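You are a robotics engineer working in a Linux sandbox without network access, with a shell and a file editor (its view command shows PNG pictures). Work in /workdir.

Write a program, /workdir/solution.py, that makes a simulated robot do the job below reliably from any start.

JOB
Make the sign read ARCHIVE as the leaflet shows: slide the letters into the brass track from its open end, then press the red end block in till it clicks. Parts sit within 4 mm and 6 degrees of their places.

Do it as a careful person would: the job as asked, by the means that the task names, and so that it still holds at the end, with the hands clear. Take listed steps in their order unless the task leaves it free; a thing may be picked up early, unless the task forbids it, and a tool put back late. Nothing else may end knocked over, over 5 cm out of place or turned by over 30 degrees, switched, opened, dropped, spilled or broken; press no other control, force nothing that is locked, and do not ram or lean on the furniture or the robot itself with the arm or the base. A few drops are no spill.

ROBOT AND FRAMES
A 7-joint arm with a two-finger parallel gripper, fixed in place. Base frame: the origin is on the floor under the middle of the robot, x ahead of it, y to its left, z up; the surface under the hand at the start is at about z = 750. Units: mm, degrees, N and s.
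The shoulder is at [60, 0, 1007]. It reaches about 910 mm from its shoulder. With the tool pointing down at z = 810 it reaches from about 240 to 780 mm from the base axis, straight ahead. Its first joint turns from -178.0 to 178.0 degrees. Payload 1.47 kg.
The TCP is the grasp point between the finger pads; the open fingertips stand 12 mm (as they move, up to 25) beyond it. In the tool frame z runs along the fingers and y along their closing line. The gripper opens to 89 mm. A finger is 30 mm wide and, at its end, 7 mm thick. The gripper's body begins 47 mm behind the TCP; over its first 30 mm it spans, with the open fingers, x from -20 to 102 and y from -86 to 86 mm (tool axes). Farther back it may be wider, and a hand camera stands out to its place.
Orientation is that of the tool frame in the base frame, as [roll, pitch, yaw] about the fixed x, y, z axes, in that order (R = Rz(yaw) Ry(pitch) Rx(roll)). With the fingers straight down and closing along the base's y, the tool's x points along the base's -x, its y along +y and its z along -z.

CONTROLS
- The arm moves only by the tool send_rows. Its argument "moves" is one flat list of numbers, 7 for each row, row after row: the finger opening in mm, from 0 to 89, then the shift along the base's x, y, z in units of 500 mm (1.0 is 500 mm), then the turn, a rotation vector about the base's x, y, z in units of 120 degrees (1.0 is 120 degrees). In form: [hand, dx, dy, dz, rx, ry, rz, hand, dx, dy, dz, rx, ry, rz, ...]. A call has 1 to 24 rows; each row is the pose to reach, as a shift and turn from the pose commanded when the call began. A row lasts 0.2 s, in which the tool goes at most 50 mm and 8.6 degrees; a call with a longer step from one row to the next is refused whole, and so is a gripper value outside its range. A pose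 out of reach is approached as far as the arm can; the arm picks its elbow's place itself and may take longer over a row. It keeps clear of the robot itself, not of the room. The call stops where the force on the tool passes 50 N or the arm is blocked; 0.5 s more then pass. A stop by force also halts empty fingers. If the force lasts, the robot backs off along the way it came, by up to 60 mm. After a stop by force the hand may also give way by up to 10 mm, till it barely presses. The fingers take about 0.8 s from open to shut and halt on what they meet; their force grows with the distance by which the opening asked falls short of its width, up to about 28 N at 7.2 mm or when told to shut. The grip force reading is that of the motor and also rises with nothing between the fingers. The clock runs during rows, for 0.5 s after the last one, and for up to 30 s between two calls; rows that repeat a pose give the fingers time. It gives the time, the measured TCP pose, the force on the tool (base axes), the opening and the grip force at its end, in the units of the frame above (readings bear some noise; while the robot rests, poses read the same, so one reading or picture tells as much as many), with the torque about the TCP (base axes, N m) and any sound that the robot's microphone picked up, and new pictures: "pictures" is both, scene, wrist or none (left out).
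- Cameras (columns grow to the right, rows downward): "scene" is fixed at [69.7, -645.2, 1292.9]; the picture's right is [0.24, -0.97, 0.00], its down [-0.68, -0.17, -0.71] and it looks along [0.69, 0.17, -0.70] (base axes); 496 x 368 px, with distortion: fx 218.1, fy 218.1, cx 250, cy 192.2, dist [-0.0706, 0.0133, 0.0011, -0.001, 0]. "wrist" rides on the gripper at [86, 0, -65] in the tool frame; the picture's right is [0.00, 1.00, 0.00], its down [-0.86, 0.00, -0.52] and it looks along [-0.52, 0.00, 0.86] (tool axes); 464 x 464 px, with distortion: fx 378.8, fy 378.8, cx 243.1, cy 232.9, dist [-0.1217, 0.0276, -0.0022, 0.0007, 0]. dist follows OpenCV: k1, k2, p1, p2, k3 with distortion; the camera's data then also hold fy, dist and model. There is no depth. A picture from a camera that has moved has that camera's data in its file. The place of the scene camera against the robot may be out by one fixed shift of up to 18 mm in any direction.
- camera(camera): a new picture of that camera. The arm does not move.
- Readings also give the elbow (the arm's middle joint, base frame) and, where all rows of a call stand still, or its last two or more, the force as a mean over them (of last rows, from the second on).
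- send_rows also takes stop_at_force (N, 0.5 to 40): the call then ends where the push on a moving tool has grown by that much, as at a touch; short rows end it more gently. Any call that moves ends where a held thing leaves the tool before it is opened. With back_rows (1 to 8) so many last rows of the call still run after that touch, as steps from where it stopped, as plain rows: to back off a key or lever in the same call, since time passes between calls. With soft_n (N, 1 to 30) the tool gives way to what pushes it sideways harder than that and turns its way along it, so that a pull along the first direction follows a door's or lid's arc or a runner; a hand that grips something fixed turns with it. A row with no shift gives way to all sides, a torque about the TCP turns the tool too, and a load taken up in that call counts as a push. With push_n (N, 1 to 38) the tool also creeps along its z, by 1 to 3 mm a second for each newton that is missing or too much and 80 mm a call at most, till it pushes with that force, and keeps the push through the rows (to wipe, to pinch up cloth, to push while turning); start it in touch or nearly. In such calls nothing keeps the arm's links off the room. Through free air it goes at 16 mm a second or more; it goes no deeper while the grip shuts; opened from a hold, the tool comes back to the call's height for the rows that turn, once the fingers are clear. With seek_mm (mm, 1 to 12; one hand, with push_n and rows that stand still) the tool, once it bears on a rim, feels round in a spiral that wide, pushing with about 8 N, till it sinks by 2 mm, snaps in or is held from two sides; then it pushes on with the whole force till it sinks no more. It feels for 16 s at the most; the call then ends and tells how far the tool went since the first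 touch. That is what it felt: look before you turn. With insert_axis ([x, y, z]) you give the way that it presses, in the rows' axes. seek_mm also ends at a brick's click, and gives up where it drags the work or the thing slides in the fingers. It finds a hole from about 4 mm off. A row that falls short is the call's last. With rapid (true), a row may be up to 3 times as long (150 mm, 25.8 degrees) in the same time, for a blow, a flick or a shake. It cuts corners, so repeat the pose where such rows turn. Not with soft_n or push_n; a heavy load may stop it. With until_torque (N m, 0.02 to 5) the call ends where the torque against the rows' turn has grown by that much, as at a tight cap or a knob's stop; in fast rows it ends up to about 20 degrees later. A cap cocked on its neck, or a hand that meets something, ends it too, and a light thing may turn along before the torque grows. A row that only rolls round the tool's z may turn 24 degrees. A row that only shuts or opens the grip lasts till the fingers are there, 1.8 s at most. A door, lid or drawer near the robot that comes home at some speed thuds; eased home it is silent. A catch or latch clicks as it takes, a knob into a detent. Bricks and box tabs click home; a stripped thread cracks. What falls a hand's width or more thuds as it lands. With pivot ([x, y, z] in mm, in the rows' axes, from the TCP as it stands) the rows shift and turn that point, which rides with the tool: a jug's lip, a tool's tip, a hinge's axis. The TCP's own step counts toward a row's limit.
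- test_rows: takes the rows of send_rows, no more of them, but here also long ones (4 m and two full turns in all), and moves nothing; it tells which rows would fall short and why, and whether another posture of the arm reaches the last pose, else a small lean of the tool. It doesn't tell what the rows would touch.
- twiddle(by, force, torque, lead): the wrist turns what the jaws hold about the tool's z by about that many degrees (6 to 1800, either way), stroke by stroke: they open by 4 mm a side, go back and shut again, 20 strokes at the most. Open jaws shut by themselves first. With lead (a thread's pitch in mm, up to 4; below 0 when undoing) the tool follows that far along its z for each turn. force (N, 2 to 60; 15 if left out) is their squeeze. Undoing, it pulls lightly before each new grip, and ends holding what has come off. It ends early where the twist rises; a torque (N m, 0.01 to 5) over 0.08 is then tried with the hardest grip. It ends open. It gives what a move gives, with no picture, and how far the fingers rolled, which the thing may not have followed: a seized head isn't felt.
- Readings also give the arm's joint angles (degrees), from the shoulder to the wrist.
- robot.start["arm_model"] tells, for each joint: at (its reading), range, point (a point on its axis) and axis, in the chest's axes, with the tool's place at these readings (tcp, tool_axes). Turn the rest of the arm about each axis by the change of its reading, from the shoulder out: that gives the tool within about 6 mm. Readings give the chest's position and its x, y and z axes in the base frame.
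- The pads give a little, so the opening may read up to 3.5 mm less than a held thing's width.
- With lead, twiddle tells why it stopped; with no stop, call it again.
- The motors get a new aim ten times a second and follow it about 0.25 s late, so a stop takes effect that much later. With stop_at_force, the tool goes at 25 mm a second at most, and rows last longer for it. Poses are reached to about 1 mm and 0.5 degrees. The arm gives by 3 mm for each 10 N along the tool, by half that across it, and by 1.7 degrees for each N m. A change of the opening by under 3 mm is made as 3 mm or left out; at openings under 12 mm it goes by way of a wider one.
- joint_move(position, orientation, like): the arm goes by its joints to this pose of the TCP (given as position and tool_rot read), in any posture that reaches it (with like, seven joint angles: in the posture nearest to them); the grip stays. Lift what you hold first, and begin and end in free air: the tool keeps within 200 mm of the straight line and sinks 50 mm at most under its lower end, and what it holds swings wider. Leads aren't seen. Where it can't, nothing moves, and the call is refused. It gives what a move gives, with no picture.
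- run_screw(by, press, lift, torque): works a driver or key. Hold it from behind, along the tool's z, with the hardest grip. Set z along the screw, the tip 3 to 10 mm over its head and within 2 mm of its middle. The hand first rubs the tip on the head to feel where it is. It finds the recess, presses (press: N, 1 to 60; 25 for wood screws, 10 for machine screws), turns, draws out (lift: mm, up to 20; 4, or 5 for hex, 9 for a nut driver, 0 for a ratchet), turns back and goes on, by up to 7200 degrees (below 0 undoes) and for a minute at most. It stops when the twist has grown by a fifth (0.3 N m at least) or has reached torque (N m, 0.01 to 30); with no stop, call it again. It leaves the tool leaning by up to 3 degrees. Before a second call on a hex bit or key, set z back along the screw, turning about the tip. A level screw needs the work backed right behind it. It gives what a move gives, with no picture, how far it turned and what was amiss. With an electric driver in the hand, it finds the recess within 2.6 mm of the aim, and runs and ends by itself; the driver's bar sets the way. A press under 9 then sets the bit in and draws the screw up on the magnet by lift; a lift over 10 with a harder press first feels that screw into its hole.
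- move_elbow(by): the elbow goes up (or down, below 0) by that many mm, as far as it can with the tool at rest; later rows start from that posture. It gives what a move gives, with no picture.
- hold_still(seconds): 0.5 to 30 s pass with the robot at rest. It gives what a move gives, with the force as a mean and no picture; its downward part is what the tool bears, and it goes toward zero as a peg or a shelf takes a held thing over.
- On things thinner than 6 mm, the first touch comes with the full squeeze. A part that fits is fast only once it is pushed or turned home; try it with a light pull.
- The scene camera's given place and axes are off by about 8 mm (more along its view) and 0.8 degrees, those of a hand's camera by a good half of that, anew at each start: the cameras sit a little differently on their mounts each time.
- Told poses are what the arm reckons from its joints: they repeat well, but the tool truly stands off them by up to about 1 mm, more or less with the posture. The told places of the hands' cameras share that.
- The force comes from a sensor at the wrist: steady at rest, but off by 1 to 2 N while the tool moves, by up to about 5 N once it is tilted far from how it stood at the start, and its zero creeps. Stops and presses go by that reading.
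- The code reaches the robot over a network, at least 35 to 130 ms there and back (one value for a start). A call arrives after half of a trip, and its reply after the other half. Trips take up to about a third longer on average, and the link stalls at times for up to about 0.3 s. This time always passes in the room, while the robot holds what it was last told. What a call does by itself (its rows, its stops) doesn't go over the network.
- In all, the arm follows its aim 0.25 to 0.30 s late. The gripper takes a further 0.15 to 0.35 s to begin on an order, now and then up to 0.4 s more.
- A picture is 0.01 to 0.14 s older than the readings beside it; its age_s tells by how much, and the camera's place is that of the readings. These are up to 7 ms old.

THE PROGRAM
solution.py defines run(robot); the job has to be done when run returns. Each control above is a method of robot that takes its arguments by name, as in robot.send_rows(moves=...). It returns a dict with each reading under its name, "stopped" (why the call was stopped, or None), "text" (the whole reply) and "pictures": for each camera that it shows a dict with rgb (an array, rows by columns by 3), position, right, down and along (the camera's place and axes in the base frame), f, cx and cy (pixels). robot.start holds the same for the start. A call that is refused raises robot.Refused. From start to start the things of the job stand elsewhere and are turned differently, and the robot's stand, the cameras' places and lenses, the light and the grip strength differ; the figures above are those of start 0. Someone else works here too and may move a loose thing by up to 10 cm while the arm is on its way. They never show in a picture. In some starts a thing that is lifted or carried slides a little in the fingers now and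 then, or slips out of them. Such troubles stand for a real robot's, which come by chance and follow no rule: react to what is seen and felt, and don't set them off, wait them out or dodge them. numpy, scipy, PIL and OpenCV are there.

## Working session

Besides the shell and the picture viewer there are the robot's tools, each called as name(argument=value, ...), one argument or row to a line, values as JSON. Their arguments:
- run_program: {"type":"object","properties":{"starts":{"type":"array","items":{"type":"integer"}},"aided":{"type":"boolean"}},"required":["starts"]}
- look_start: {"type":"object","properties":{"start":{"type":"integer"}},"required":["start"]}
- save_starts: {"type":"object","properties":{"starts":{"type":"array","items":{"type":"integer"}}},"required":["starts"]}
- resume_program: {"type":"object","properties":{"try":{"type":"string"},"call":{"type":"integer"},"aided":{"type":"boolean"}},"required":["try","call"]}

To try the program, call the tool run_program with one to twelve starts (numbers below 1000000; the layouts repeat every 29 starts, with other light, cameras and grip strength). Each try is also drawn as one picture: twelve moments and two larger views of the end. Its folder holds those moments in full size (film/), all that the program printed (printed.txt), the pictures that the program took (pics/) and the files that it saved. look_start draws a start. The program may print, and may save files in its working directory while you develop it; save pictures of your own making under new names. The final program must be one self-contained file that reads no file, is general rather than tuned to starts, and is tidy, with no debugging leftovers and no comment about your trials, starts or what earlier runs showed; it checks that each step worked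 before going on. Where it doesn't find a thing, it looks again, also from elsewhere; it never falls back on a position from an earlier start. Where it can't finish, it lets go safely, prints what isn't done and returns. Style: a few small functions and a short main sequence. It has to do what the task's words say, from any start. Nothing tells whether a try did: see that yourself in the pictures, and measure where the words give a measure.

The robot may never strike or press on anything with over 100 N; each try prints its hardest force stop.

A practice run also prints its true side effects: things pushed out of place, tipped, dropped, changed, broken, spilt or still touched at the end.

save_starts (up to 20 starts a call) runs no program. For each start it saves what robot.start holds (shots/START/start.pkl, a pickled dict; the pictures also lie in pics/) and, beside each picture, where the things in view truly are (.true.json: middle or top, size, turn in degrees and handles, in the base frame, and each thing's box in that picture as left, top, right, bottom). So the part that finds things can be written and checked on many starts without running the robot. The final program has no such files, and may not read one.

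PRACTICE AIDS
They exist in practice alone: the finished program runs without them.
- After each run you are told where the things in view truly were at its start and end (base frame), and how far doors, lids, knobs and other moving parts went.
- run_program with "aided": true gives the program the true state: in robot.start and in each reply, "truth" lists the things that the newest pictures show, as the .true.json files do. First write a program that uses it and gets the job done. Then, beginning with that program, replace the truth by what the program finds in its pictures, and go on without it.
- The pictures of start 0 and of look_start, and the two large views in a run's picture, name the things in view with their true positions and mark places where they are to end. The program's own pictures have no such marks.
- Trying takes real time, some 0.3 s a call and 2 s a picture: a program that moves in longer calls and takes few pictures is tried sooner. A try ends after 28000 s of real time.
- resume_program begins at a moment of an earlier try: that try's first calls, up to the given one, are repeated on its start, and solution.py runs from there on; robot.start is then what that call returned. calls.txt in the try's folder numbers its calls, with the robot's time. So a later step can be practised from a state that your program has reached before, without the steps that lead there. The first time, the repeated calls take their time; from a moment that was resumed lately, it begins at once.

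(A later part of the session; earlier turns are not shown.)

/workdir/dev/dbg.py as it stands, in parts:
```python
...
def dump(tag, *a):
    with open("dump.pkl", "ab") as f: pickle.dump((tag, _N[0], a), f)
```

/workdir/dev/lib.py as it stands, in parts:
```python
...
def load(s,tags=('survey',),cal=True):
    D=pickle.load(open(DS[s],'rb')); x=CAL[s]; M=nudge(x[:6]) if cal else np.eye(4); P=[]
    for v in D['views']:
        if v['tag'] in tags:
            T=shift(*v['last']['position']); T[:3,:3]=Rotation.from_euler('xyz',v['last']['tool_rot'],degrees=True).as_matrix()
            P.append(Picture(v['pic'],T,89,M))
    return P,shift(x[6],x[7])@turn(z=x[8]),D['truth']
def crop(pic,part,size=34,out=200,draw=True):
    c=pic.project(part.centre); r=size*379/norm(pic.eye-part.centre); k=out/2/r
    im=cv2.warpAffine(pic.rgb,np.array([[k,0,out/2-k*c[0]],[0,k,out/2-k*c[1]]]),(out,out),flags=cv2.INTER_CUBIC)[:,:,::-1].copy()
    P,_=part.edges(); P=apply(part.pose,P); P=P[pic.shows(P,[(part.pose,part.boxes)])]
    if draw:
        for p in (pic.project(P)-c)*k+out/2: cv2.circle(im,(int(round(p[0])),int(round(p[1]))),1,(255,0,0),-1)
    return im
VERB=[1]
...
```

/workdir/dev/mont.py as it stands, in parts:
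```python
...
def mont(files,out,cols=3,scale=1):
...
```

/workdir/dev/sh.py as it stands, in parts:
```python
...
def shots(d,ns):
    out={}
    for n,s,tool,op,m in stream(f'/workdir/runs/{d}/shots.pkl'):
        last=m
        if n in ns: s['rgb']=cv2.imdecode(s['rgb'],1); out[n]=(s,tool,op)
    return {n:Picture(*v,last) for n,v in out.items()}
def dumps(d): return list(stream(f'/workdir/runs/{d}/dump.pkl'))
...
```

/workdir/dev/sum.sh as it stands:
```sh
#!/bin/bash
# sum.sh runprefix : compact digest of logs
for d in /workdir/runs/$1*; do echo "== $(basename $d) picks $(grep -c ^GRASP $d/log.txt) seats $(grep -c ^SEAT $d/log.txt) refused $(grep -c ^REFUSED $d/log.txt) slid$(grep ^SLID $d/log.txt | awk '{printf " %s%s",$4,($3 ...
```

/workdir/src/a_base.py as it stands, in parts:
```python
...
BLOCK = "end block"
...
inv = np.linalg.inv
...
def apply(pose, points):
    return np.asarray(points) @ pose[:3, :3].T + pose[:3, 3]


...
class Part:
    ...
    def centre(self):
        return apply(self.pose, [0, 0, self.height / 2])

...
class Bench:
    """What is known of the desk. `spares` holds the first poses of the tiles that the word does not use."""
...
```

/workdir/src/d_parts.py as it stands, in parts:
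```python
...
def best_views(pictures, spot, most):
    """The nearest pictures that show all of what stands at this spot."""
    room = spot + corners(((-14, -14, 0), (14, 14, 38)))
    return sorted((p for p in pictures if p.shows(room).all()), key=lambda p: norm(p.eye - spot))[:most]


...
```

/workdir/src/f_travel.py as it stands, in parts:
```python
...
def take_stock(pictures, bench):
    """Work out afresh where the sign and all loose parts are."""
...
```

```bash
cd /workdir; cat src/b_pic.py src/c_board.py src/d_parts.py
```

```text
# ---------------------------------------------------------------- pictures

def fingertip(opening):
    """How far the fingertips stand beyond the TCP."""
    return np.interp(opening, (0, 12, 30, 45, 60, 75, 89), (24.4, 25, 24.9, 23.5, 21.1, 17.1, 12.2))


def finger_boxes(opening):
    inner, tip = opening / 2, fingertip(opening)
    right = [((-15, inner, tip - 14), (15, inner + 8, tip)), ((-15, inner, tip - 32), (15, inner + 13, tip - 14)),
             ((-16, inner, tip - 50), (16, inner + 30, tip - 32)), ((-18, inner, -60), (18, inner + 46, tip - 50))]
    return right + [((x0, -y1, z0), (x1, -y0, z1)) for (x0, y0, z0), (x1, y1, z1) in right]


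class Picture:
    """A picture of the wrist camera. `mount` is the correction to the camera's told place."""

    def __init__(self, shot, tool, opening, mount):
        self.rgb, self.tool, self.mount = np.asarray(shot["rgb"]), tool, mount
        self.told = shift(*shot["position"])
        self.told[:3, :3] = np.array([shot["right"], shot["down"], shot["along"]]).T
        self.focal = np.array([shot["f"], shot.get("fy", shot["f"])])
        self.middle = np.array([shot["cx"], shot["cy"]])
        self.distortion = shot.get("dist", np.zeros(5))
        self.smooth = cv2.GaussianBlur(self.rgb.astype(np.float32), (0, 0), 0.9)
        self.clear = self._clear_of_fingers(opening)
        slope = (cv2.Sobel(self.smooth, -1, 1, 0) + 1j * cv2.Sobel(self.smooth, -1, 0, 1)) / 8
        # Edge direction as a doubled angle; the length goes toward 1 on a distinct edge.
        self.grain = -(slope ** 2).sum(2) / ((abs(slope) ** 2).sum(2) + 16) * self.clear

    def _clear_of_fingers(self, opening):
        clear = np.zeros(self.rgb.shape[:2], np.uint8)
        clear[3:-3, 3:-3] = 1
        for box in finger_boxes(opening):
            outline = self.project(apply(self.tool, corners(grown(box, 1))))
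            cv2.fillConvexPoly(clear, cv2.convexHull(outline.astype(np.int32)), 0)
        return clear

    @property
    def eye(self):
        return (self.told @ self.mount)[:3, 3]

    def project(self, points):
        seen = apply(inv(self.told @ self.mount), points)
        flat = seen[..., :2] / np.maximum(seen[..., 2:], 1)
        x, y = np.moveaxis(flat, -1, 0)
        k1, k2, p1, p2, k3 = self.distortion
        r = np.minimum(x * x + y * y, 1.5)
        skew = np.stack([2 * p1 * x * y + p2 * (r + 2 * x * x), p1 * (r + 2 * y * y) + 2 * p2 * x * y], -1)
        bent = flat * (1 + r * (k1 + r * (k2 + r * k3)))[..., None] + skew * (r < 1.5)[..., None]
        return np.clip(bent * self.focal + self.middle, -5000, 5000)

    def tangents(self, points, directions):
        """Where edge points are seen, and the edges' directions there, in pixels per mm."""
        pixels = self.project(points)
        return pixels, (self.project(points + directions) - pixels) @ [1, 1j]

    def alignment(self, pixels, tangent):
        """1 where a distinct edge runs along the tangent, -1 where one runs across it."""
        grain = sample(self.grain.view(np.float32).reshape(*self.clear.shape, 2), pixels) @ [1, 1j]
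        return (grain * tangent.conj() ** 2).real / (abs(tangent) ** 2 + 1e-9)

    def shows(self, points, bodies=()):
        """Which points are in the picture and behind neither the fingers nor these bodies."""
        shown = sample(self.clear, self.project(points), cv2.INTER_NEAREST) > 0
        for pose, boxes in bodies:
            back = inv(pose)
            shown &= ~hidden(apply(back, points), apply(back, self.eye), boxes)
        return shown

    def find_edges(self, points, directions, reach, brighter=None):
        """The picture's edges within `reach` pixels of a model's: their places, normals and weights.

        With `brighter`, only edges count where the red channel rises in these directions.
        """
        pixels, tangent = self.tangents(points, directions)
        normals = np.stack([tangent.imag, -tangent.real], 1) / (abs(tangent)[:, None] + 1e-9)
        steps = np.arange(-reach - 1.5, reach + 1.6, 0.5)
        probes = pixels[:, None] + steps[:, None] * normals[:, None]
        profile = sample(self.smooth, probes, cv2.INTER_CUBIC)
        slope = (profile[:, 4:] - profile[:, :-4]) / 2
        if brighter is None:
            slope = norm(slope, axis=2)
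        else:
            slope = slope[..., 0] * np.sign(((self.project(points + brighter) - pixels) * normals).sum(1))[:, None]
        before, here, after, steps = slope[:, :-2], slope[:, 1:-1], slope[:, 2:], steps[3:-3]
        merit = (here >= before) * (here > after) * np.sqrt(np.maximum(here - 1.5, 0)) * np.exp(-(steps / reach) ** 2)
        best = np.arange(len(pixels)), merit.argmax(1)
        between = 0.25 * (before - after)[best] / np.minimum((before - 2 * here + after)[best], -1e-6)
        found = pixels + (steps[best[1]] + np.clip(between, -0.25, 0.25))[:, None] * normals
        return found, normals, np.maximum(self.alignment(found, tangent), 0) ** 2 * (merit[best] > 0)


def sample(image, pixels, how=cv2.INTER_LINEAR):
    pixels = np.asarray(pixels, np.float32)
    if not pixels.size:
        return np.zeros(pixels.shape[:-1] + image.shape[2:], image.dtype)
    rows = pixels.reshape(-1, pixels.shape[-2] if pixels.ndim > 1 else 1, 2)
    return cv2.remap(image, rows, None, how).reshape(pixels.shape[:-1] + image.shape[2:])


def robust_step(misfit, weights, scale, stiffness, drift=0.0):
    """The step that minimises a nearly linear misfit; springs pull `drift` + step toward zero."""
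    springs = np.diag(np.square(stiffness, dtype=float))
    step = np.zeros(len(springs))
    error = misfit(step)
    slopes = np.stack([(misfit(probe) - error) / 0.01 for probe in 0.01 * np.eye(len(step))], 1)
    for _ in range(4):
        trust = slopes.T * weights / (1 + ((error + slopes @ step) / scale) ** 2)
        step = -np.linalg.solve(trust @ slopes + springs, trust @ error + springs @ (drift + 0 * step))
    return step


# ---------------------------------------------------------------- finding the board and the track

def plan_grid(xs, ys, z):
    x, y = np.meshgrid(xs, ys)
    return np.stack([x, y, np.full(x.shape, float(z))], -1)


def locate_board(pictures):
    """The board's rough pose, from a plan view of the desk, and how well it matches (0 to 1)."""
    cell = 6
    axis = np.arange(-1100, 1101, cell)
    grid = plan_grid(axis, axis, BOARD_TOP)
    total, count = np.zeros(grid.shape[:2]), np.zeros(grid.shape[:2])
    for picture in pictures:
        weight = picture.shows(grid) * (300 / norm(grid - picture.eye, axis=2)) ** 2
        total += weight * np.log(sample(picture.smooth, picture.project(grid))[..., :2].min(2) + 20)
        count += weight
    seen = (count > 0).astype(np.float32)
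    plan = (total / (count + 1e-9)).astype(np.float32)
    around = plan_grid(*[np.arange(-372, 373, cell)] * 2, 0)
    best = 0.0, None
    for yaw in range(0, 360, 3):
        x, y, _ = np.moveaxis(apply(turn(z=-yaw), around), -1, 0)
        window = np.float32((abs(x) < 315) & (y > -100) & (y < 150))
        wood = (abs(x) < 275) & (y > -58) & ((abs(x) > 130) | (abs(y) > 45))
        bright = window * wood
        n, b, p, pp, pb = (cv2.filter2D(image, -1, kernel, borderType=cv2.BORDER_CONSTANT) for image, kernel in
                           ((seen, window), (seen, bright), (plan, window), (plan ** 2, window), (plan, bright)))
        n = np.maximum(n, 1)
        match = (pb - p * b / n) / np.sqrt(np.maximum((pp - p * p / n) * (b - b * b / n), 1e3))
        match *= np.minimum(1, n / window.sum() / 0.6)
        if match.max() > best[0]:
            best = match.max(), shift(*grid.reshape(-1, 3)[match.argmax(), :2]) @ turn(z=yaw)
    return best


def calibrate(pictures, board, mount):
    """Fit the board's pose and the camera's mount (changed in place) to the green mat's outline."""
    points, directions = creases((((-130, -45, MAT_TOP - 1), (130, 45, MAT_TOP)),), 4)
    points, directions = points[points[:, 2] == MAT_TOP], directions[points[:, 2] == MAT_TOP]
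    outward = np.sign(points) * (1 - directions) * [1, 1, 0]
    for reach in (26, 18, 10, 5, 3):
        sign = [(board, [grown(box, (reach / 3 + 1, reach / 3 + 1, -0.2)) for box in SIGN])]
        matches = []
        for picture in pictures:
            shown = picture.shows(apply(board, points), sign)
            matches.append((picture, points[shown], *picture.find_edges(
                apply(board, points[shown]), directions[shown] @ board[:3, :3].T, reach,
                outward[shown] @ board[:3, :3].T)))
        before = mount.copy()

        def misfit(step):
            mount[:] = before @ nudge(step)
            pose = board @ shift(*step[6:8]) @ turn(z=step[8])
            return np.concatenate([((picture.project(apply(pose, own)) - found) * normals).sum(1)
                                   for picture, own, found, normals, _ in matches])

        weights = np.concatenate([match[4] for match in matches])
        drift = np.r_[before[:3, 3], rotvec(before), 0, 0, 0]
        step = robust_step(misfit, weights, reach / 4, np.repeat([0.15, 2, 0.01], 3) * reach, drift)
        agreeing = (weights * (abs(misfit(step)) < 1.2)).sum() / max(len(weights), 300)
        board = board @ shift(*step[6:8]) @ turn(z=step[8])
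    return board, agreeing


# ---------------------------------------------------------------- finding and reading the parts

RESTING = (0.2, 0.2, 1.5, 0.5, 0.5, 0.1, 50)
UNMOVED = (0.5, 0.5, 3, 3, 3, 1, 50)
LEVEL = (0.2, 0.2, 300, 300, 300, 1, 300)
IN_HAND = (1.5, 1, 1.5, 10, 1, 10, 50)

STROKES = {
    "A": [[(-1, -1), (0, 1), (1, -1)], [(-0.6, -0.4), (0.6, -0.4)]],
    "R": [[(-1, -1), (-1, 1), (0, 1), (0.5, 0.75), (0.5, 0.3), (0, 0), (-1, 0)], [(0, 0), (1, -1)]],
    "C": [[(0.15 + 1.15 * np.cos(a), np.sin(a)) for a in np.radians(np.arange(45, 316, 22.5))]],
    "H": [[(-1, -1), (-1, 1)], [(1, -1), (1, 1)], [(-1, 0), (1, 0)]],
    "I": [[(0, -1), (0, 1)]],
    "V": [[(-1, 1), (0, -1), (1, 1)]],
    "E": [[(1, -1), (-1, -1), (-1, 1), (1, 1)], [(-1, 0), (0.9, 0)]],
    "N": [[(-1, -1), (-1, 1), (1, -1), (1, 1)]],
    "F": [[(-1, -1), (-1, 1), (1, 1)], [(-1, 0.1), (0.9, 0.1)]],
}
FACE_X, FACE_Z = np.meshgrid(np.arange(-15, 15.1, 0.5), np.arange(8, 38.1, 0.5))


@lru_cache(None)
def glyph(letter):
    ink = np.zeros((FACE_X.shape[0] * 4, FACE_X.shape[1] * 4), np.float32)
    for stroke in STROKES[letter]:
        line = (np.array(stroke) * [WIDTH[letter] / 2 - 6.3, 9.8] + 15.25) * 8
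        cv2.polylines(ink, [line.round().astype(np.int32)], False, 1.0, 37)
    return cv2.GaussianBlur(cv2.resize(ink, FACE_X.shape[::-1], interpolation=cv2.INTER_AREA), (0, 0), 1.5)


def read_letter(tile, pictures, bodies):
    """Name the tile and turn its frame to put the letter in front, if a picture shows the letter."""
    readings = []
    on_tile = abs(FACE_X) < tile.width / 2 - 1.5
    for pose in (tile.pose, tile.pose @ turn(z=180)):
        face = apply(pose, np.stack([FACE_X, np.full(FACE_X.shape, -6.2), FACE_Z], -1))
        ink, total = 0.0, 1e-9
        for picture in pictures:
            eye = apply(inv(pose), picture.eye) - [0, -6, 23]
            if -eye[1] > 0.25 * norm(eye) and picture.shows(face[on_tile][::7], bodies).mean() > 0.85:
                grey = sample(picture.smooth, picture.project(face)).mean(2)[on_tile]
                weight = (eye[1] / norm(eye) ** 2) ** 2
                ink, total = ink + weight * (1 - grey / np.percentile(grey, 85)), total + weight
        if np.std(ink / total) > 0.1:
            readings += [(np.corrcoef(ink, glyph(letter)[on_tile])[0, 1] - 0.04 * abs(WIDTH[letter] - tile.width),
                          letter, pose) for letter in STROKES]
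    if readings:
        likeness, letter, pose = max(readings, key=lambda reading: reading[0])
        tile.dbg = sorted([(round(float(r[0]), 2), r[1]) for r in readings])[-2:]  # DBG
        if likeness > 0.68:
            tile.name, tile.width, tile.pose = letter, WIDTH[letter], pose


def match_edges(thing, pictures, bodies, reach):
    """Per picture: the thing's visible edge points and directions, and the edges found near them."""
    points, directions = thing.edges()
    for picture in pictures:
        shown = picture.shows(apply(thing.pose, points), [(thing.pose, thing.boxes), *bodies])
        yield (picture, points[shown], directions[shown], *picture.find_edges(
            apply(thing.pose, points[shown]), directions[shown] @ thing.pose[:3, :3].T, reach))


def edge_votes(thing, pictures, bodies):
    """For each of the thing's axes: how many visible edge points the pictures bear out, and of how many."""
    votes, counts = np.zeros(3), np.zeros(3)
    for picture, points, directions, found, normals, weights in match_edges(thing, pictures, bodies, 2):
        off = ((picture.project(apply(thing.pose, points)) - found) * normals).sum(1)
        votes += np.sqrt(weights) / (1 + (off * norm(picture.eye - thing.centre) / 400) ** 4) @ directions
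        counts += directions.sum(0)
    return votes, counts


def refine(thing, pictures, bodies, stiffness, reaches=(4, 3, 2), frame=np.eye(4)):
    """The thing, fitted to the pictures' edges. Stiffness: along and about the frame's axes, and in width."""
    thing, drift = replace(thing), np.zeros(7)
    for reach in reaches:
        matches = list(match_edges(thing, pictures, bodies, reach))
        pivot = shift(*thing.centre - frame[:3, 3]) @ frame

        def misfit(step):
            pose, stretch = pivot @ nudge(step) @ inv(pivot) @ thing.pose, [1 + step[6] / thing.width, 1, 1]
            return np.concatenate([((picture.project(apply(pose, points * stretch)) - found) * normals).sum(1)
                                   for picture, points, _, found, normals, _ in matches])

        step = robust_step(misfit, np.concatenate([match[-1] for match in matches]), reach / 3, stiffness, drift)
        drift += step
        thing.pose = pivot @ nudge(step) @ inv(pivot) @ thing.pose
        if not thing.name:
            thing.width = float(np.clip(thing.width + step[6], 14, 32))
    votes, counts = edge_votes(thing, pictures, bodies)
    thing.fit, thing.evidence = np.median(votes / (counts + 3)), (votes - 0.3 * counts).sum()
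    thing.dbg2 = votes / (counts + 3)  # DBG
    return thing


def lying_poses(block):
    """How a part is turned when it lies on its side, and on its face."""
    return turn(y=102.5 if block else 90), turn(x=101 if block else 94.8)


def grounded(part, pose):
    """This pose of the part, shifted to rest on the origin."""
    lowest = min(apply(pose, corners(box))[:, 2].min() for box in part.boxes)
    return shift(*-apply(pose, [0, 0, part.height / 2])[:2], -lowest) @ pose


@lru_cache(None)
def resting_shapes(block, leaning):
    """The ways a part can rest, or else lean, on the origin, in groups that differ by their yaw alone."""
    side, face = lying_poses(block)
    rests, widths = zip((turn(), turn(x=180), side, face), (180, 180, 360, 360)), (15, 23.5, 27, 30)
    if leaning:
        tilts = [turn(x=by) for by in (25, 42, 59, 76, 115, 133, 152)] + [turn(y=by) for by in (25, 45, 65, 118, 135, 155)]
        rests, widths = product(tilts + [turn(y=by) @ face for by in (-62, -42, -22, 22, 42, 62)], [360]), (15, 27)
    parts = [Part(turn(), WIDTH[BLOCK], BLOCK)] if block else [Part(turn(), width) for width in widths]
    return [(part, np.array([turn(z=yaw) @ grounded(part, rest) for yaw in range(0, span, 10)]))
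            for part, (rest, span) in product(parts, rests)]


def guess_poses(spot, pictures, shapes):
    """For each way of resting near this spot of a surface, the best match, with its score."""
    offsets = plan_grid(*[np.arange(-12, 12.1, 2)] * 2, 0).reshape(-1, 3)
    guesses = []
    for part, poses in shapes:
        points, directions = part.edges(6)
        poses = shift(*spot) @ poses
        score = 0.0
        for picture in pictures:
            eyes = apply_all(inv(poses), picture.eye[None])
            pixels, tangent = picture.tangents(apply_all(poses, points), directions @ poses[:, :3, :3].transpose(0, 2, 1))
            length = abs(tangent) * ~hidden(points, eyes, part.boxes) * norm(picture.eye - spot)
            moves = picture.project(spot + [0, 0, 20] + offsets) - picture.project(spot + [0, 0, 20])
            cell = [1, picture.grain.shape[1]]
            index = (pixels.round().astype(int) @ cell)[:, None] + (moves.round().astype(int) @ cell)[:, None]
            expected = (length * np.exp(-2j * np.angle(tangent))).astype(np.complex64)
            score += (picture.grain.take(index, mode="clip") @ expected[..., None])[..., 0].real - 0.2 * length.sum(1)[:, None]
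        yaw, offset = np.unravel_index(np.argmax(score), score.shape)
        guesses.append((score.max(), Part(shift(*offsets[offset]) @ poses[yaw], part.width, part.name)))
    return guesses


def best_views(pictures, spot, most):
    """The nearest pictures that show all of what stands at this spot."""
    room = spot + corners(((-14, -14, 0), (14, 14, 38)))
    return sorted((p for p in pictures if p.shows(room).all()), key=lambda p: norm(p.eye - spot))[:most]


def paleness(tile, pictures):
    """Blue over red of the tile's bright parts: near 1 for ivory, less for wood and brass."""
    inside = (apply(tile.pose, tile.edges(6)[0]) + tile.centre) / 2
    red, _, blue = np.percentile(np.vstack([sample(p.smooth, p.project(inside)) for p in pictures]), 65, axis=0)
    return blue / (red + 1)


def best_fit(spot, pictures, bench, shapes):
    """The one of these shapes, on any surface near the spot, that the pictures bear out best."""
    levels = set(bench.ground(spot + plan_grid((-12, 0, 12), (-12, 0, 12), 0)).ravel())
    guesses = [guess for level in levels for guess in guess_poses(np.r_[spot[:2], level], pictures[:5], shapes)]
    return max((refine(part, pictures, bench.bodies(), RESTING[:6] + (50 if part.name else 0.3,), (4, 3, 3, 2))
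                for _, part in sorted(guesses, key=lambda guess: -guess[0])[:5]), key=lambda part: part.evidence)


def part_at(spot, pictures, bench, block, thorough):
    """The tile or block that explains the edges at this spot, or None."""
    near = best_views(pictures, np.r_[spot[:2], bench.ground(spot)], 6)
    if len(near) < 2:
        return None
    part = best_fit(spot, near, bench, resting_shapes(block, False))
    if thorough or 0.35 < part.fit < 0.62:
        leaning = best_fit(spot, near, bench, resting_shapes(block, True))
        log("lean", round(part.evidence), round(leaning.evidence))  # DBG
        part = leaning if leaning.evidence > 1.1 * part.evidence + 10 else part
    if not block:
        read_letter(part, pictures, bench.bodies())
    log("cand", apply(inv(bench.board), part.centre).round(), part.name, round(part.width, 1), "up", part.pose[2, :3], "fit", part.dbg2, round(part.evidence), len(near), "pale %.2f" % paleness(part, near), getattr(part, "dbg", ""))  # DBG
    if part.name:
        return part if part.fit > 0.35 else None
    return part if part.fit > 0.48 and part.evidence > 60 and paleness(part, near) > 0.6 else None


def colour_maps(picture):
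    """How ivory, how red and how blue each pixel is."""
    red, green, blue = np.moveaxis(np.log(picture.smooth + 8), -1, 0)
    ivory = cv2.morphologyEx(picture.smooth.min(2), cv2.MORPH_CLOSE, np.ones((9, 9))) / 255
    return np.dstack([ivory, np.clip(red - green - 1.5 * abs(green - blue), 0, 0.8), blue - red])


def agreed_colours(pictures, grid):
    """The colour values that most pictures reach at these points; 0 where under two of them see."""
    stack = np.sort([np.where(picture.shows(grid)[..., None], sample(colour_maps(picture), picture.project(grid)), np.inf)
                     for picture in pictures], 0)
    count = np.isfinite(stack).sum(0)
    return np.float32(np.where(count > 1, np.take_along_axis(stack, count[None] // 4, 0)[0], 0))


def desk_grid(bench, z):
    return apply(bench.board, plan_grid(np.arange(-510, 511, 3), np.arange(-330, 280, 3), z))


def likely_spots(pictures, bench, block):
    """Places where the pictures agree on a small patch of the part's colour above the surface."""
    grid = desk_grid(bench, 0)
    grid[..., 2] = bench.ground(grid)
    strength = 0.0
    for height in (18,) if block else (15, 27, 40):
        plan = agreed_colours(pictures, grid + [0, 0, height])[..., int(block)].copy()
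        plan -= cv2.morphologyEx(plan, cv2.MORPH_OPEN, np.ones((17, 17)))
        strength = np.maximum(strength, cv2.GaussianBlur(plan, (0, 0), 2) - cv2.GaussianBlur(plan, (0, 0), 8))
    strength = cv2.GaussianBlur(strength, (0, 0), 1.5)
    peaks = (strength == maximum_filter(strength, 9)) & (strength > 0.06) & (bench.headroom(grid) > 5)
    return grid[peaks][np.argsort(-strength[peaks])]


def tight_box(patch, bare):
    """The body round the patch's points that takes in the fewest of the bare ones."""
    def box(yaw):
        flat = apply(turn(z=-yaw), patch)[:, :2]
        return (*flat.min(0) - 1, DESK), (*flat.max(0) + 1, FOLDER_TOP)

    yaw = min(range(90), key=lambda yaw: (box_distance(apply(turn(z=-yaw), bare), box(yaw)) < 0.1).sum())
    return turn(z=yaw), (box(yaw),)


def find_clutter(pictures, bench):
    """Boxes round the blue folders that lie beside the board."""
    grid = desk_grid(bench, FOLDER_TOP)
    blue = agreed_colours(pictures, grid)[..., 2] * (bench.headroom(grid) > 0)
    count, labels = cv2.connectedComponents(np.uint8(blue > 0.7))
    patches = [grid[labels == label] for label in range(1, count)]
    return [tight_box(patch, grid[(labels == 0) & (blue != 0)]) for patch in patches if len(patch) > 300]


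def find_leaflet(pictures, bench):
    """How far along the board the leaflet's middle stands, from where its white bottom margin ends."""
    xs = np.arange(100, 321, 2)
    margin = apply(bench.board, [[(x, 184 + up / 2, DESK + up) for x in xs] for up in range(8, 22, 3)])
    white = agreed_colours(pictures, margin)[..., 0].max(0)
    return xs[10 + np.convolve(white, np.repeat([-1, 1], 10), "valid").argmax()] - LEAFLET_WIDTH / 2


def admit(part, bench):
    """Add a part to the bench, unless it is known already or would lie inside something else."""
    points = apply(part.pose, np.vstack([part.edges()[0], [0, 0, part.height / 2]]))
    depth = max(-box_distance(apply(inv(pose), points), box).min()
                for pose, boxes in replace(bench, clutter=[]).bodies() for box in boxes)
    if depth < 4.1 and part.name not in bench.placed + [other.name for other in bench.loose if other.name]:
        bench.loose.append(part)


def find_parts(pictures, bench):
    """Add the loose parts that these pictures show to the bench: first the plain ones, then the awkward ones."""
    spots = {block: likely_spots(pictures, bench, block) for block in (False, True)}
    for thorough, most in ((False, 25), (True, 5)):
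        found = [part_at(spot, pictures, bench, block, thorough)
                 for block in spots for spot in list(filter(bench.vacant, spots[block]))[:most]]
        for part in sorted(filter(None, found), key=lambda part: (not part.name, -part.evidence)):
            admit(part, bench)
    log("PARTS", [(p.name, round(p.width), p.centre.round().astype(int).tolist(), round(float(p.pose[2, 2]), 1)) for p in bench.loose])  # DBG


@dataclass
class Sign:
    """The plinth and its brass track, as a thing to fit to pictures."""
    pose: np.ndarray
    fit: float = 0.0
    evidence: float = 0.0
    name, width, boxes = "sign", 229, SIGN

    @property
    def centre(self):
        return apply(self.pose, [POCKET_START, 0, TRACK_TOP])

    @staticmethod
    @lru_cache(None)
    def edges(spacing=3):
        pocket = (POCKET_START, -9.7, TRACK_FLOOR), (POCKET_END, 9.7, TRACK_TOP)
        lips = (CLOSED_END, -6.7, TRACK_FLOOR), (POCKET_START - 4, 6.7, TRACK_TOP)
        rims = []
        for box in (PLINTH, RAIL, END_STOP, pocket, lips):
            points, directions = creases((box,), spacing)
            closed = (directions[:, 0] > 0) | (abs(points[:, 0]) > 100)
            rims.append(np.c_[points, directions][closed & (points[:, 2] == box[1][2])])
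        return np.hsplit(np.vstack(rims), 2)


def search_sign(pictures, bench):
    """The sign's best pose anywhere near its last one."""
    points, directions = Sign.edges(16)
    offsets = plan_grid(*[np.arange(-114, 115, 3)] * 2, 0).reshape(-1, 1, 3)
    guesses = []
    for yaw in np.arange(-45, 46, 1.5):
        pose, score = bench.track @ turn(z=yaw), 0.0
        for picture in best_views(pictures, apply(bench.track, [0, 0, MAT_TOP]), 6):
            pixels, tangent = picture.tangents(apply(pose, points) + offsets, directions @ pose[:3, :3].T)
            score += picture.alignment(pixels, tangent).sum(1)
        guesses.append((score.max(), Sign(shift(*offsets[score.argmax(), 0]) @ pose)))
    return max((refine(sign, pictures, [], LEVEL, (6, 4, 3, 2)) for _, sign in sorted(guesses, key=lambda g: -g[0])[:4]),
               key=lambda sign: sign.evidence)
```

```bash
cd /workdir/dev; ./sum.sh 020; cat t17.py t18.py ed.py lib.py; cat ../build.sh
```

```text
== 020_start62 picks 12 seats 8 refused 2 slid 1.2 0.8 1.2 1.4 1.0 1.5 1.3 | put 0.79 -0.24 1.48 -0.67 | PRESSED True [-1.01  6.22 27.49] 0.2000000000 heard: snap 
== 020_start65 picks 10 seats 10 refused 4 slid 1.8 1.8 1.9 2.3 1.6 1.6 1.4 | put -0.14 0.21 -2.25 |  
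== 020_start66 picks 13 seats 10 refused 1 slid -0.2 -0.1 0.3 0.1 -0.3 -0.7 -0.6 | put 0.5 0.07 -0.82 0.27 0.1 | PRESSED True [-2.82  6.09 23.98] 0.1000000000 heard: snap 
== 020_start67 picks 13 seats 8 refused 1 slid 0.6 1.7 1.3 1.6 0.8 0.3 0.4 | put 0.83 1.42 0.46 -0.32 1.58 | PRESSED True [-2.6   4.48 18.94] 0.1000000000 heard: snap 
== 020_start68 picks 15 seats 8 refused 2 slid 2.3 2.2 2.2 2.0 1.7 1.9 1.7 | put -0.27 -2.18 2.21 | PRESSED True [-3.19  5.3  28.56] -0.299999999 heard: thud  heard: thud  heard: thud  heard: thud  heard: snap 
== 020_start69 picks 10 seats 8 refused 1 slid 1.2 1.2 1.4 1.8 1.5 0.9 1.1 | put 0.57 1.03 | PRESSED True [-2.75  4.64 32.3 ] 1.1000000000 heard: snap 
== 020_start70 picks 15 seats 8 refused 0 slid 1.6 1.4 1.9 1.4 1.6 1.5 1.3 | put 0.49 0.43 0.35 | PRESSED True [-2.34  6.7  34.82] 0.1000000000 heard: thud  heard: thud  heard: thud  heard: snap 
== 020_start73 picks 18 seats 8 refused 1 slid 1.7 1.9 2.0 1.6 1.7 1.7 0.9 | put -0.08 -0.04 0.2 0.39 1.04 0.01 -1.07 | PRESSED True [-2.53  4.14 19.3 ] 0.3000000000 heard: thud  heard: snap 
== 020_start76 picks 10 seats 8 refused 2 slid 1.8 2.0 1.4 0.9 1.1 1.2 1.4 | put -0.36 -4.6 | PRESSED True [-1.42  6.28 22.63] -0.199999999 heard: snap 
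== 020_start80 picks 13 seats 8 refused 3 slid 2.0 1.9 1.8 1.7 1.7 1.8 1.2 | put -1.81 -0.16 -1.55 -4.38 -4.64 | PRESSED True [-1.19  4.77 20.81] -0.399999999 heard: snap 
# real survey data of full runs -> bench pickles
import sys; A=sys.argv[1:]; sys.argv=['x']
exec(open('sh.py').read())
VERB[0]=0
def bench_of(d):
    D=dumps(d); tag,k,(n,B,T,_)=[x for x in D if x[0]=='stock'][0]
    P=shots(d,range(k-n+1,k+1)); pics=list(P.values()); b=Bench(B,T); take_stock(pics,b); return pics,b
if __name__=='__main__' and A:
  for d in A:
    pics,b=bench_of(d); s=int(d.split('start')[1])
    pickle.dump((b.board,b.track,b.clutter,[(p.pose,p.width,p.name) for p in b.loose]),open(f'/tmp/bench{s}.pkl','wb'))
    print(s,[(p.name,apply(inv(b.board),p.centre).round().tolist()) for p in b.loose if p.name in(None,BLOCK)],[ (inv(b.board)@p.pose)[:3,2] for p in b.loose if p.name==BLOCK])
exec(open('lib.py').read())
class R: pass
def get(s):
    B,T,cl,L=pickle.load(open(f'/tmp/bench{s}.pkl','rb')); b=Bench(B,T,[Part(*p) for p in L if p[2] in('N','F',BLOCK)],list(WORD),cl)
    r=R(); r.start=pickle.load(open(f'../shots/{s}/start.pkl','rb')); return Arm(r),b,[p for p in b.loose if p.name==BLOCK][0]
if len(sys.argv)>1:
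  for s in map(int,sys.argv[1:]):
    arm,b,p=get(s); O=grasp_options(p); print(s,len(O))
    tools=p.pose@np.array([g.tool for _,g in O]); span=np.array([g.span for _,g in O])
    q,ok=arm.kinematics.solve(tools); lc=links_clear(arm,b,q); ok2=reachable(arm,b,tools@shift(z=-STANDOFF))
    for sp in set(span):
        m=span==sp; cl=clearance(tools[m],sp,b,p)
        print(' span',sp,m.sum(),'solved',ok[m].sum(),'links',(ok&lc)[m].sum(),'standoff',(ok&lc&ok2)[m].sum(),'clear',(cl>1.5).sum(),'both',((ok&lc&ok2)[m]&(cl>1.5)).sum(),'maxJ4 of clear',q[m][cl>1.5][:,3].max() if (cl>1.5).any() else None)
    try: plan_grasp(arm,b,p)
    except Trouble as e: print(e)
A,P,C,D,E,F,G,Z=['/workdir/src/'+n for n in('a_base.py','b_pic.py','c_board.py','d_parts.py','e_arm.py','f_travel.py','g_handle.py','z_main.py')]
def sub(f,a,b):
    s=open(f).read(); assert s.count(a)==1,(f,a,s.count(a)); open(f,'w').write(s.replace(a,b))
def redef(f,name,new):
    import re
    s=open(f).read(); m=re.search(r'^def '+name+r'\(.*?(?=\n\n\n|\Z)',s,re.S|re.M); assert m,name
    open(f,'w').write(s[:m.start()]+new.strip('\n')+('\n' if m.end()==len(s) else '')+s[m.end():])
import pickle,glob,sys,time
for f in sorted(glob.glob('/workdir/src/[a-y]_*.py')): exec(compile(open(f).read(),f,'exec'))
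np.set_printoptions(suppress=True,linewidth=200,precision=2)
from mont import mont
DS={int(p.split('start')[1].split('/')[0]):p for p in sorted(glob.glob('/workdir/runs/00[56]_start*/views.pkl'))}
CAL=pickle.load(open('/workdir/dev/cal.pkl','rb'))
def load(s,tags=('survey',),cal=True):
    D=pickle.load(open(DS[s],'rb')); x=CAL[s]; M=nudge(x[:6]) if cal else np.eye(4); P=[]
    for v in D['views']:
        if v['tag'] in tags:
            T=shift(*v['last']['position']); T[:3,:3]=Rotation.from_euler('xyz',v['last']['tool_rot'],degrees=True).as_matrix()
            P.append(Picture(v['pic'],T,89,M))
    return P,shift(x[6],x[7])@turn(z=x[8]),D['truth']
def crop(pic,part,size=34,out=200,draw=True):
    c=pic.project(part.centre); r=size*379/norm(pic.eye-part.centre); k=out/2/r
    im=cv2.warpAffine(pic.rgb,np.array([[k,0,out/2-k*c[0]],[0,k,out/2-k*c[1]]]),(out,out),flags=cv2.INTER_CUBIC)[:,:,::-1].copy()
    P,_=part.edges(); P=apply(part.pose,P); P=P[pic.shows(P,[(part.pose,part.boxes)])]
    if draw:
        for p in (pic.project(P)-c)*k+out/2: cv2.circle(im,(int(round(p[0])),int(round(p[1]))),1,(255,0,0),-1)
    return im
VERB=[1]
def log(*a):
    if VERB[0]: print(*a)
def dump(*a): pass
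#!/bin/bash
# build.sh [main.py] -> debug build ; build.sh final -> clean build
cd /workdir
if [ "$1" = final ]; then cat src/[a-z]_*.py | grep -v '# DBG$' > solution.py
else cat src/[a-y]_*.py dev/dbg.py ${1:-src/z_main.py} > solution.py; fi
python3 -m py_compile solution.py && wc -l solution.py
```

```bash
cd /workdir/dev; cat sh.py t21.py; python3 t21.py 020 2>&1 | cut -c1-220 | tail -40; grep -n "TROUBLE\|^STEP\|PARTS" ../runs/020_start65/log.txt | cut -c1-200 | tail -20
```

```text
# usage: sh.py rundir scale cols n...   -> /tmp/a.png with dumps overlaid
exec(open('/workdir/dev/lib.py').read())
def stream(f):
    with open(f,'rb') as h:
        while True:
            try: yield pickle.load(h)
            except EOFError: return
def shots(d,ns):
    out={}
    for n,s,tool,op,m in stream(f'/workdir/runs/{d}/shots.pkl'):
        last=m
        if n in ns: s['rgb']=cv2.imdecode(s['rgb'],1); out[n]=(s,tool,op)
    return {n:Picture(*v,last) for n,v in out.items()}
def dumps(d): return list(stream(f'/workdir/runs/{d}/dump.pkl'))
if sys.argv[0].endswith('sh.py'):
    d=sys.argv[1]; ns=[int(a) for a in sys.argv[4:]]; P=shots(d,ns); ims=[]
    for n in ns:
        im=P[n].rgb[:,:,::-1].copy()
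        for tag,k,a in dumps(d):
            if k==n and tag in('pre','hold','slot'):
                p=Part(a[0],a[1],a[2]); X=apply(p.pose,p.edges()[0])
                for q in P[n].project(X[P[n].shows(X,[(p.pose,p.boxes)])]): cv2.circle(im,(int(round(q[0])),int(round(q[1]))),1,(255,0,0),-1)
        cv2.putText(im,str(n),(3,20),0,0.7,(0,255,255),2); ims.append(im)
    mont(ims,'/tmp/a.png',int(sys.argv[3]),float(sys.argv[2]))
# after each stock-take: truth of loose parts that differ from the previous stock-take, and whether found
import sys; A=sys.argv[1:]; sys.argv=['x']
exec(open('sh.py').read())
import ast
for d in sorted(glob.glob(f'/workdir/runs/{A[0]}*')):
    d=d.split('/')[-1]; D=dumps(d); T={}; prev={}
    L=open(f'/workdir/runs/{d}/log.txt').read().split('\n'); found=[]; on=False
    for l in L:
        if l.startswith('SIGN'): on=True
        if on and l.startswith('PARTS'): found.append(ast.literal_eval(l[6:])); on=False
    i=0
    for t,k,a in D:
        if t=='truth':
            for x in a[0]: T[x['name']]=x
        if t=='stock':
            B=a[1]
            for n,x in T.items():
                nm=BLOCK if n==BLOCK else n.split()[1].upper() if n.startswith('letter') else None
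                if not nm or nm in a[3]: continue
                c=np.array(x['centre']); f=min(found[i],key=lambda p:norm(c-p[2])); e=norm(c-f[2])
                if e>3 or (i and norm(c-prev.get(n,0))>2): print(d[4:],'pic',k,nm,apply(inv(B),c).round(),'tilt',x['tilt'],'yaw',(x['yaw']+135)%360,'MISSED' if e>15 else f'{f[0]} err {e:.0f}')
                prev[n]=c
            i+=1
start65 pic 180 end block [235. 195. 758.] tilt 102 yaw 290.0 MISSED
start65 pic 300 end block [235. 195. 758.] tilt 102 yaw 290.0 MISSED
start68 pic 70 C [-134. -109.  758.] tilt 95 yaw 334.0 None err 2
start68 pic 101 C [-138. -110.  758.] tilt 95 yaw 336.0 C err 1
start68 pic 159 end block [181. -32. 774.] tilt 0 yaw 28.0 end block err 1
start68 pic 187 end block [152. -20. 774.] tilt 0 yaw 31.0 end block err 1
start70 pic 70 R [165.  30. 782.] tilt 0 yaw 175.0 None err 1
start70 pic 119 V [ -91. -157.  758.] tilt 95 yaw 334.0 None err 1
start70 pic 153 V [  56. -115.  765.] tilt 90 yaw 241.0 V err 1
start70 pic 186 V [ 119. -168.  758.] tilt 95 yaw 219.0 None err 1
start73 pic 92 V [-160.   50.  770.] tilt 95 yaw 315.0 V err 1
start73 pic 135 V [-249. -104.  770.] tilt 0 yaw 296.0 V err 1
start73 pic 174 end block [196. -78. 765.] tilt 101 yaw 173.0 end block err 1
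1079:TROUBLE end block no grasp is free and within reach
1080:STEP end block 177.20607637
1177:PARTS [('F', 22, [231, -674, 782], 1.0), ('N', 31, [404, -501, 782], 1.0), ('end block', 32, [230, -812, 758], -0.2), (None, 30, [142, -902, 769], 1.0)]
1186:TROUBLE end block no grasp is free and within reach
1187:STEP end block 202.706415458
1269:PARTS [('F', 22, [231, -674, 782], 1.0), ('N', 31, [404, -501, 782], 1.0), ('end block', 32, [230, -812, 758], -0.2)]
1288:PARTS [('F', 22, [231, -674, 782], 1.0), ('N', 31, [404, -501, 782], 1.0), ('end block', 32, [230, -812, 758], -0.2)]
1289:TROUBLE end block no grasp is free and within reach
1290:STEP end block 223.809060305
1382:PARTS [('F', 22, [230, -674, 782], 1.0), ('N', 31, [403, -501, 782], 1.0)]
1393:TROUBLE end block no grasp is free and within reach
1394:STEP end block 243.341935463
1483:PARTS [('F', 22, [231, -674, 782], 1.0), ('N', 31, [403, -501, 782], 1.0), ('end block', 32, [230, -812, 758], -0.2)]
1484:TROUBLE end block no grasp is free and within reach
1485:STEP end block 264.70457955
1581:PARTS [('F', 22, [231, -674, 782], 1.0), ('N', 31, [404, -501, 782], 1.0), ('end block', 32, [229, -812, 759], -0.2)]
1582:TROUBLE end block no grasp is free and within reach
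1583:STEP end block 287.694792688
1664:PARTS [('N', 31, [404, -501, 782], 1.0), ('F', 22, [231, -674, 782], 1.0), ('end block', 32, [230, -812, 758], -0.2)]
1665:TROUBLE end block no grasp is free and within reach
```

```bash
cd /workdir/dev; cat > t17.py <<'E'
# real survey data of full runs -> bench pickles
import sys; A=sys.argv[1:]; sys.argv=['x']
exec(open('sh.py').read())
VERB[0]=0
def bench_of(d):
    D=dumps(d); tag,k,(n,B,T,_)=[x for x in D if x[0]=='stock'][0]
    P=shots(d,range(k-n+1,k+1)); pics=list(P.values()); b=Bench(B,T); take_stock(pics,b); return pics,b
if __name__=='__main__' and A:
  for d in A:
    pics,b=bench_of(d); s=int(d.split('start')[1])
    pickle.dump((b.board,b.track,b.clutter,[(p.pose,p.width,p.name) for p in b.loose],b.leaflet),open(f'/tmp/bench{s}.pkl','wb'))
    print(s,'leaflet',b.leaflet,[(p.name,apply(inv(b.board),p.centre).round().tolist()) for p in b.loose if p.name in(None,BLOCK)],[ (inv(b.board)@p.pose)[:3,:3].T.ravel() for p in b.loose if p.name==BLOCK])
    for p in b.loose:
        if p.name==BLOCK: mont([crop(q,p,90,400) for q in best_views(pics,np.r_[p.centre[:2],750],4)],'/tmp/a.png',4,1)
E
python3 t17.py 020_start65; ls ../shots
```

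```text
65 leaflet -2.0 [('end block', [233.0, 194.0, 759.0]), (None, [-267.0, 70.0, 782.0])] [array([ 0.35, -0.94,  0.02, -0.19, -0.05,  0.98, -0.92, -0.34, -0.2 ])]
0
1
10
11
12
13
14
15
16
17
18
19
2
20
21
22
23
24
25
26
27
28
3
4
5
6
7
8
9
```

View /tmp/a.png

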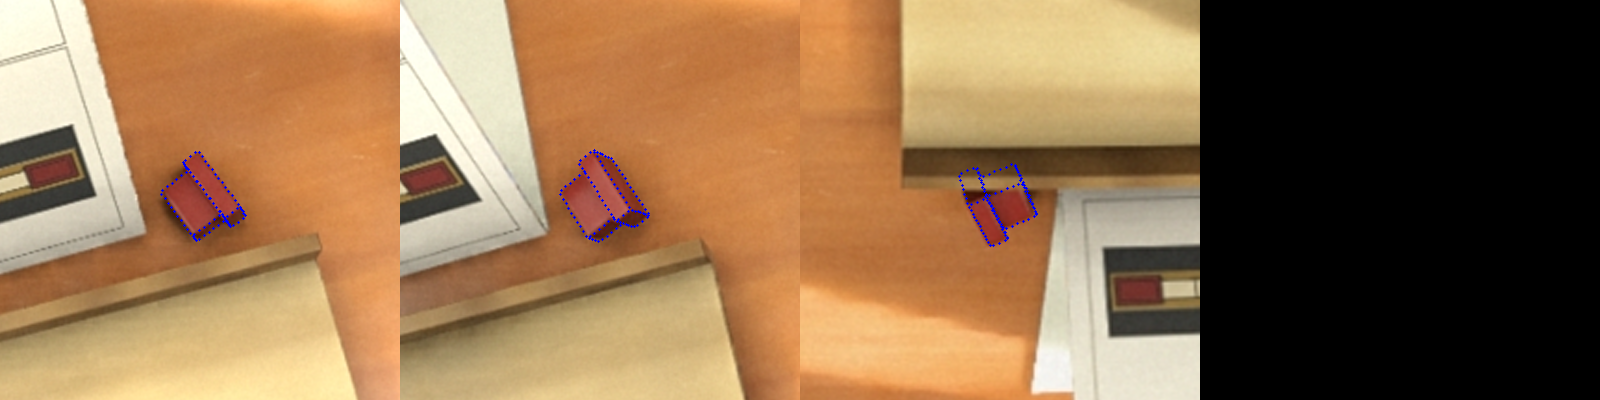

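```bash
cd /workdir/dev; cat fake.py; python3 - <<'E'
import json,glob,numpy as np
for s in range(29):
    T={}
    for f in glob.glob(f'../shots/{s}/pics/*.true.json'):
        d=json.load(open(f)); 
        for x in (d if isinstance(d,list) else d.get('things',d)): T[x['name']]=x
    if s==7: 
        for n,x in T.items():
            if not n.startswith('letter'): print(n,{k:v for k,v in x.items() if k not in('name','box')})
E
```

```text
# kinematic dry run of pick/stand/pocket planning: fake.py seed n | fake.py true lo hi
exec(open('/workdir/dev/lib.py').read())
import json,collections
VERB[0]=0
class R: Refused=KeyError
class Fake(Arm):
    pose=posture=None; opening=89
    def __init__(s,st):
        r=R(); r.start=st; super().__init__(r); s.pose=pose_of(st); s.posture=np.array(st['joint angles']); s.notes=[]
    def move(s,goal,pace=0,**o):
        q,ok=s.kinematics.solve(goal)
        if not ok[0] and (q[0,3]<25 or norm((s.kinematics.forward(q)[0][0]-goal)[:3,3])>2 or abs(q[0,6])>174): s.notes.append('unreach')
        if abs(q[0]-s.posture).max()>60: s.notes.append('jump')
        s.pose,s.posture=goal,q[0]; return True
    def swing(s,goal,q): s.pose,s.posture=goal,q; return True
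    def set_grip(s,o): s.grip=s.opening=o
    def look(s): r=R(); r.tool=s.pose; return r
see_part=lambda a,b,p:p; see_hold=lambda a,pic,p,g:g; holds=lambda a,g:True; see_track=lambda *a:None
def touch_down(arm,d,f=3): arm.move(shift(z=-8)@arm.pose); return True
def find_pocket(arm,b,seated,*a): arm.move(seated); return True
CUR=[None]
def part_at(spot,pics,bench,block,thorough):
    p=CUR[0]; pose=p.pose
    if pose[2,2]>0.85: pose=shift(*pose[:2,3],DESK)@turn(z=bearing(pose[:,0]))
    return replace(p,pose=pose)
_ins=inspect
def inspect(a,b,p): CUR[0]=p; _ins(a,b,p)
def layout(s):
    T={}
    for c in('scene','wrist'):
        for t in json.load(open(f'/workdir/shots/{s}/pics/000_{c}.true.json'))['things']: T[t['name']]=t
    return T
BASES={4:(257,-511),9:(434,-476),14:(328,-441),17:(398,-370),19:(434,-405),21:(328,-476),24:(363,-511),26:(328,-441),28:(328,-441)}
FOLD=(shift(329,40)@turn(z=-8),(((0,0,DESK),(240,320,FOLDER_TOP)),))
def trial(s,B,part,others):
    arm=Fake(pickle.load(open(f'/workdir/shots/{s}/start.pkl','rb'))); b=Bench(B,B,clutter=[(B@FOLD[0],FOLD[1])])
    b.loose=[Part(B@shift(-110,97,762),31,'N'),Part(B@shift(135,97,762),22,'F')]+others
    b.placed=list(WORD if part.name==BLOCK else WORD[:WORD.index(part.name)])
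    if gaps(apply(part.pose,part.edges()[0])+[0,0,1.5],b).min()<-1: return None
    b.loose.append(part); n=0
    try:
        travel(arm,b,home_pose(b))
        for n in range(1,6):
            part=[p for p in b.loose if p.name==part.name][0]
            g=pick_up(arm,b,part); f=pocket_pose(arm,b,part,g)
            if f is None: put_down(arm,b)
            else:
                set_in_pocket(arm,b,part,g,f); travel(arm,b,pusher(arm,b,126,800)); return f'ok{n}'+''.join(set(arm.notes))
        return 'loop'
    except Trouble as e: return f'{n} {e}'
def rests(name): return (turn(),*lying_poses(name==BLOCK))
C=collections.Counter(); t0=time.time()
def report(s,B,p,k,res):
    if res is None: return
    C[res]+=1
    if len(res)>3: print(s,p.name,'rest',k,apply(inv(B),p.centre)[:2].round(),round(bearing(p.pose[:,0 if k!=1 else 1])),'r',round(norm(p.centre[:2]-[60,0])),res,flush=True)
def board(s):
    T=layout(s); return T,shift(*(T['sign base']['centre'][:2] if 'sign base' in T else BASES[s]))@turn(z=-135)
if sys.argv[1]=='true':
    for s in range(int(sys.argv[2]),int(sys.argv[3])):
        T,B=board(s)
        for n,t in T.items():
            name=BLOCK if n==BLOCK else n.split()[1].upper() if n.startswith('letter') else ''
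            if name not in [*WORD,BLOCK]: continue
            k=0 if t['tilt']<20 else 1 if t['tilt']==90 else 2
            for flip in (0,180)[:1+(k>0)]:
                p=Part(np.eye(4),WIDTH[name],name); z=750 if t['foot_top_z'][0]<755 else 762
                p.pose=shift(*t['centre'][:2],z)@turn(z=t['yaw']+flip)@grounded(p,rests(name)[k])
                report(s,B,p,k,trial(s,B,p,[]))
elif sys.argv[1].isdigit():
    rng=np.random.default_rng(int(sys.argv[1]))
    for i in range(int(sys.argv[2])):
        s=int(rng.integers(29)); T,B=board(s); name=rng.choice([*WORD,BLOCK,BLOCK,BLOCK]).item(); k=int(rng.choice([0,2] if name==BLOCK else [0,1,2]))
        p=Part(np.eye(4),WIDTH[name],name); c=apply(B,[rng.uniform(-340,340),rng.uniform(-200,140),0]); z=Bench(B,B).ground(c)
        p.pose=shift(*c[:2],z)@turn(z=rng.uniform(0,360))@grounded(p,rests(name)[k]@turn(z=180*int(rng.integers(2))))
        report(s,B,p,k,trial(s,B,p,[]))
if C: print(dict(C),round(time.time()-t0))
sign base {'centre': [257.0, -511.0, 785.0], 'size': [229.0, 60.0, 44.0], 'yaw': -135.0, 'tilt': 0, 'foot_top_z': [763.0, 807.0]}
sign parts board {'centre': [294.0, -548.0, 764.0], 'size': [550.0, 220.0, 28.0], 'yaw': -135.0, 'tilt': 0, 'foot_top_z': [750.0, 778.0]}
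```

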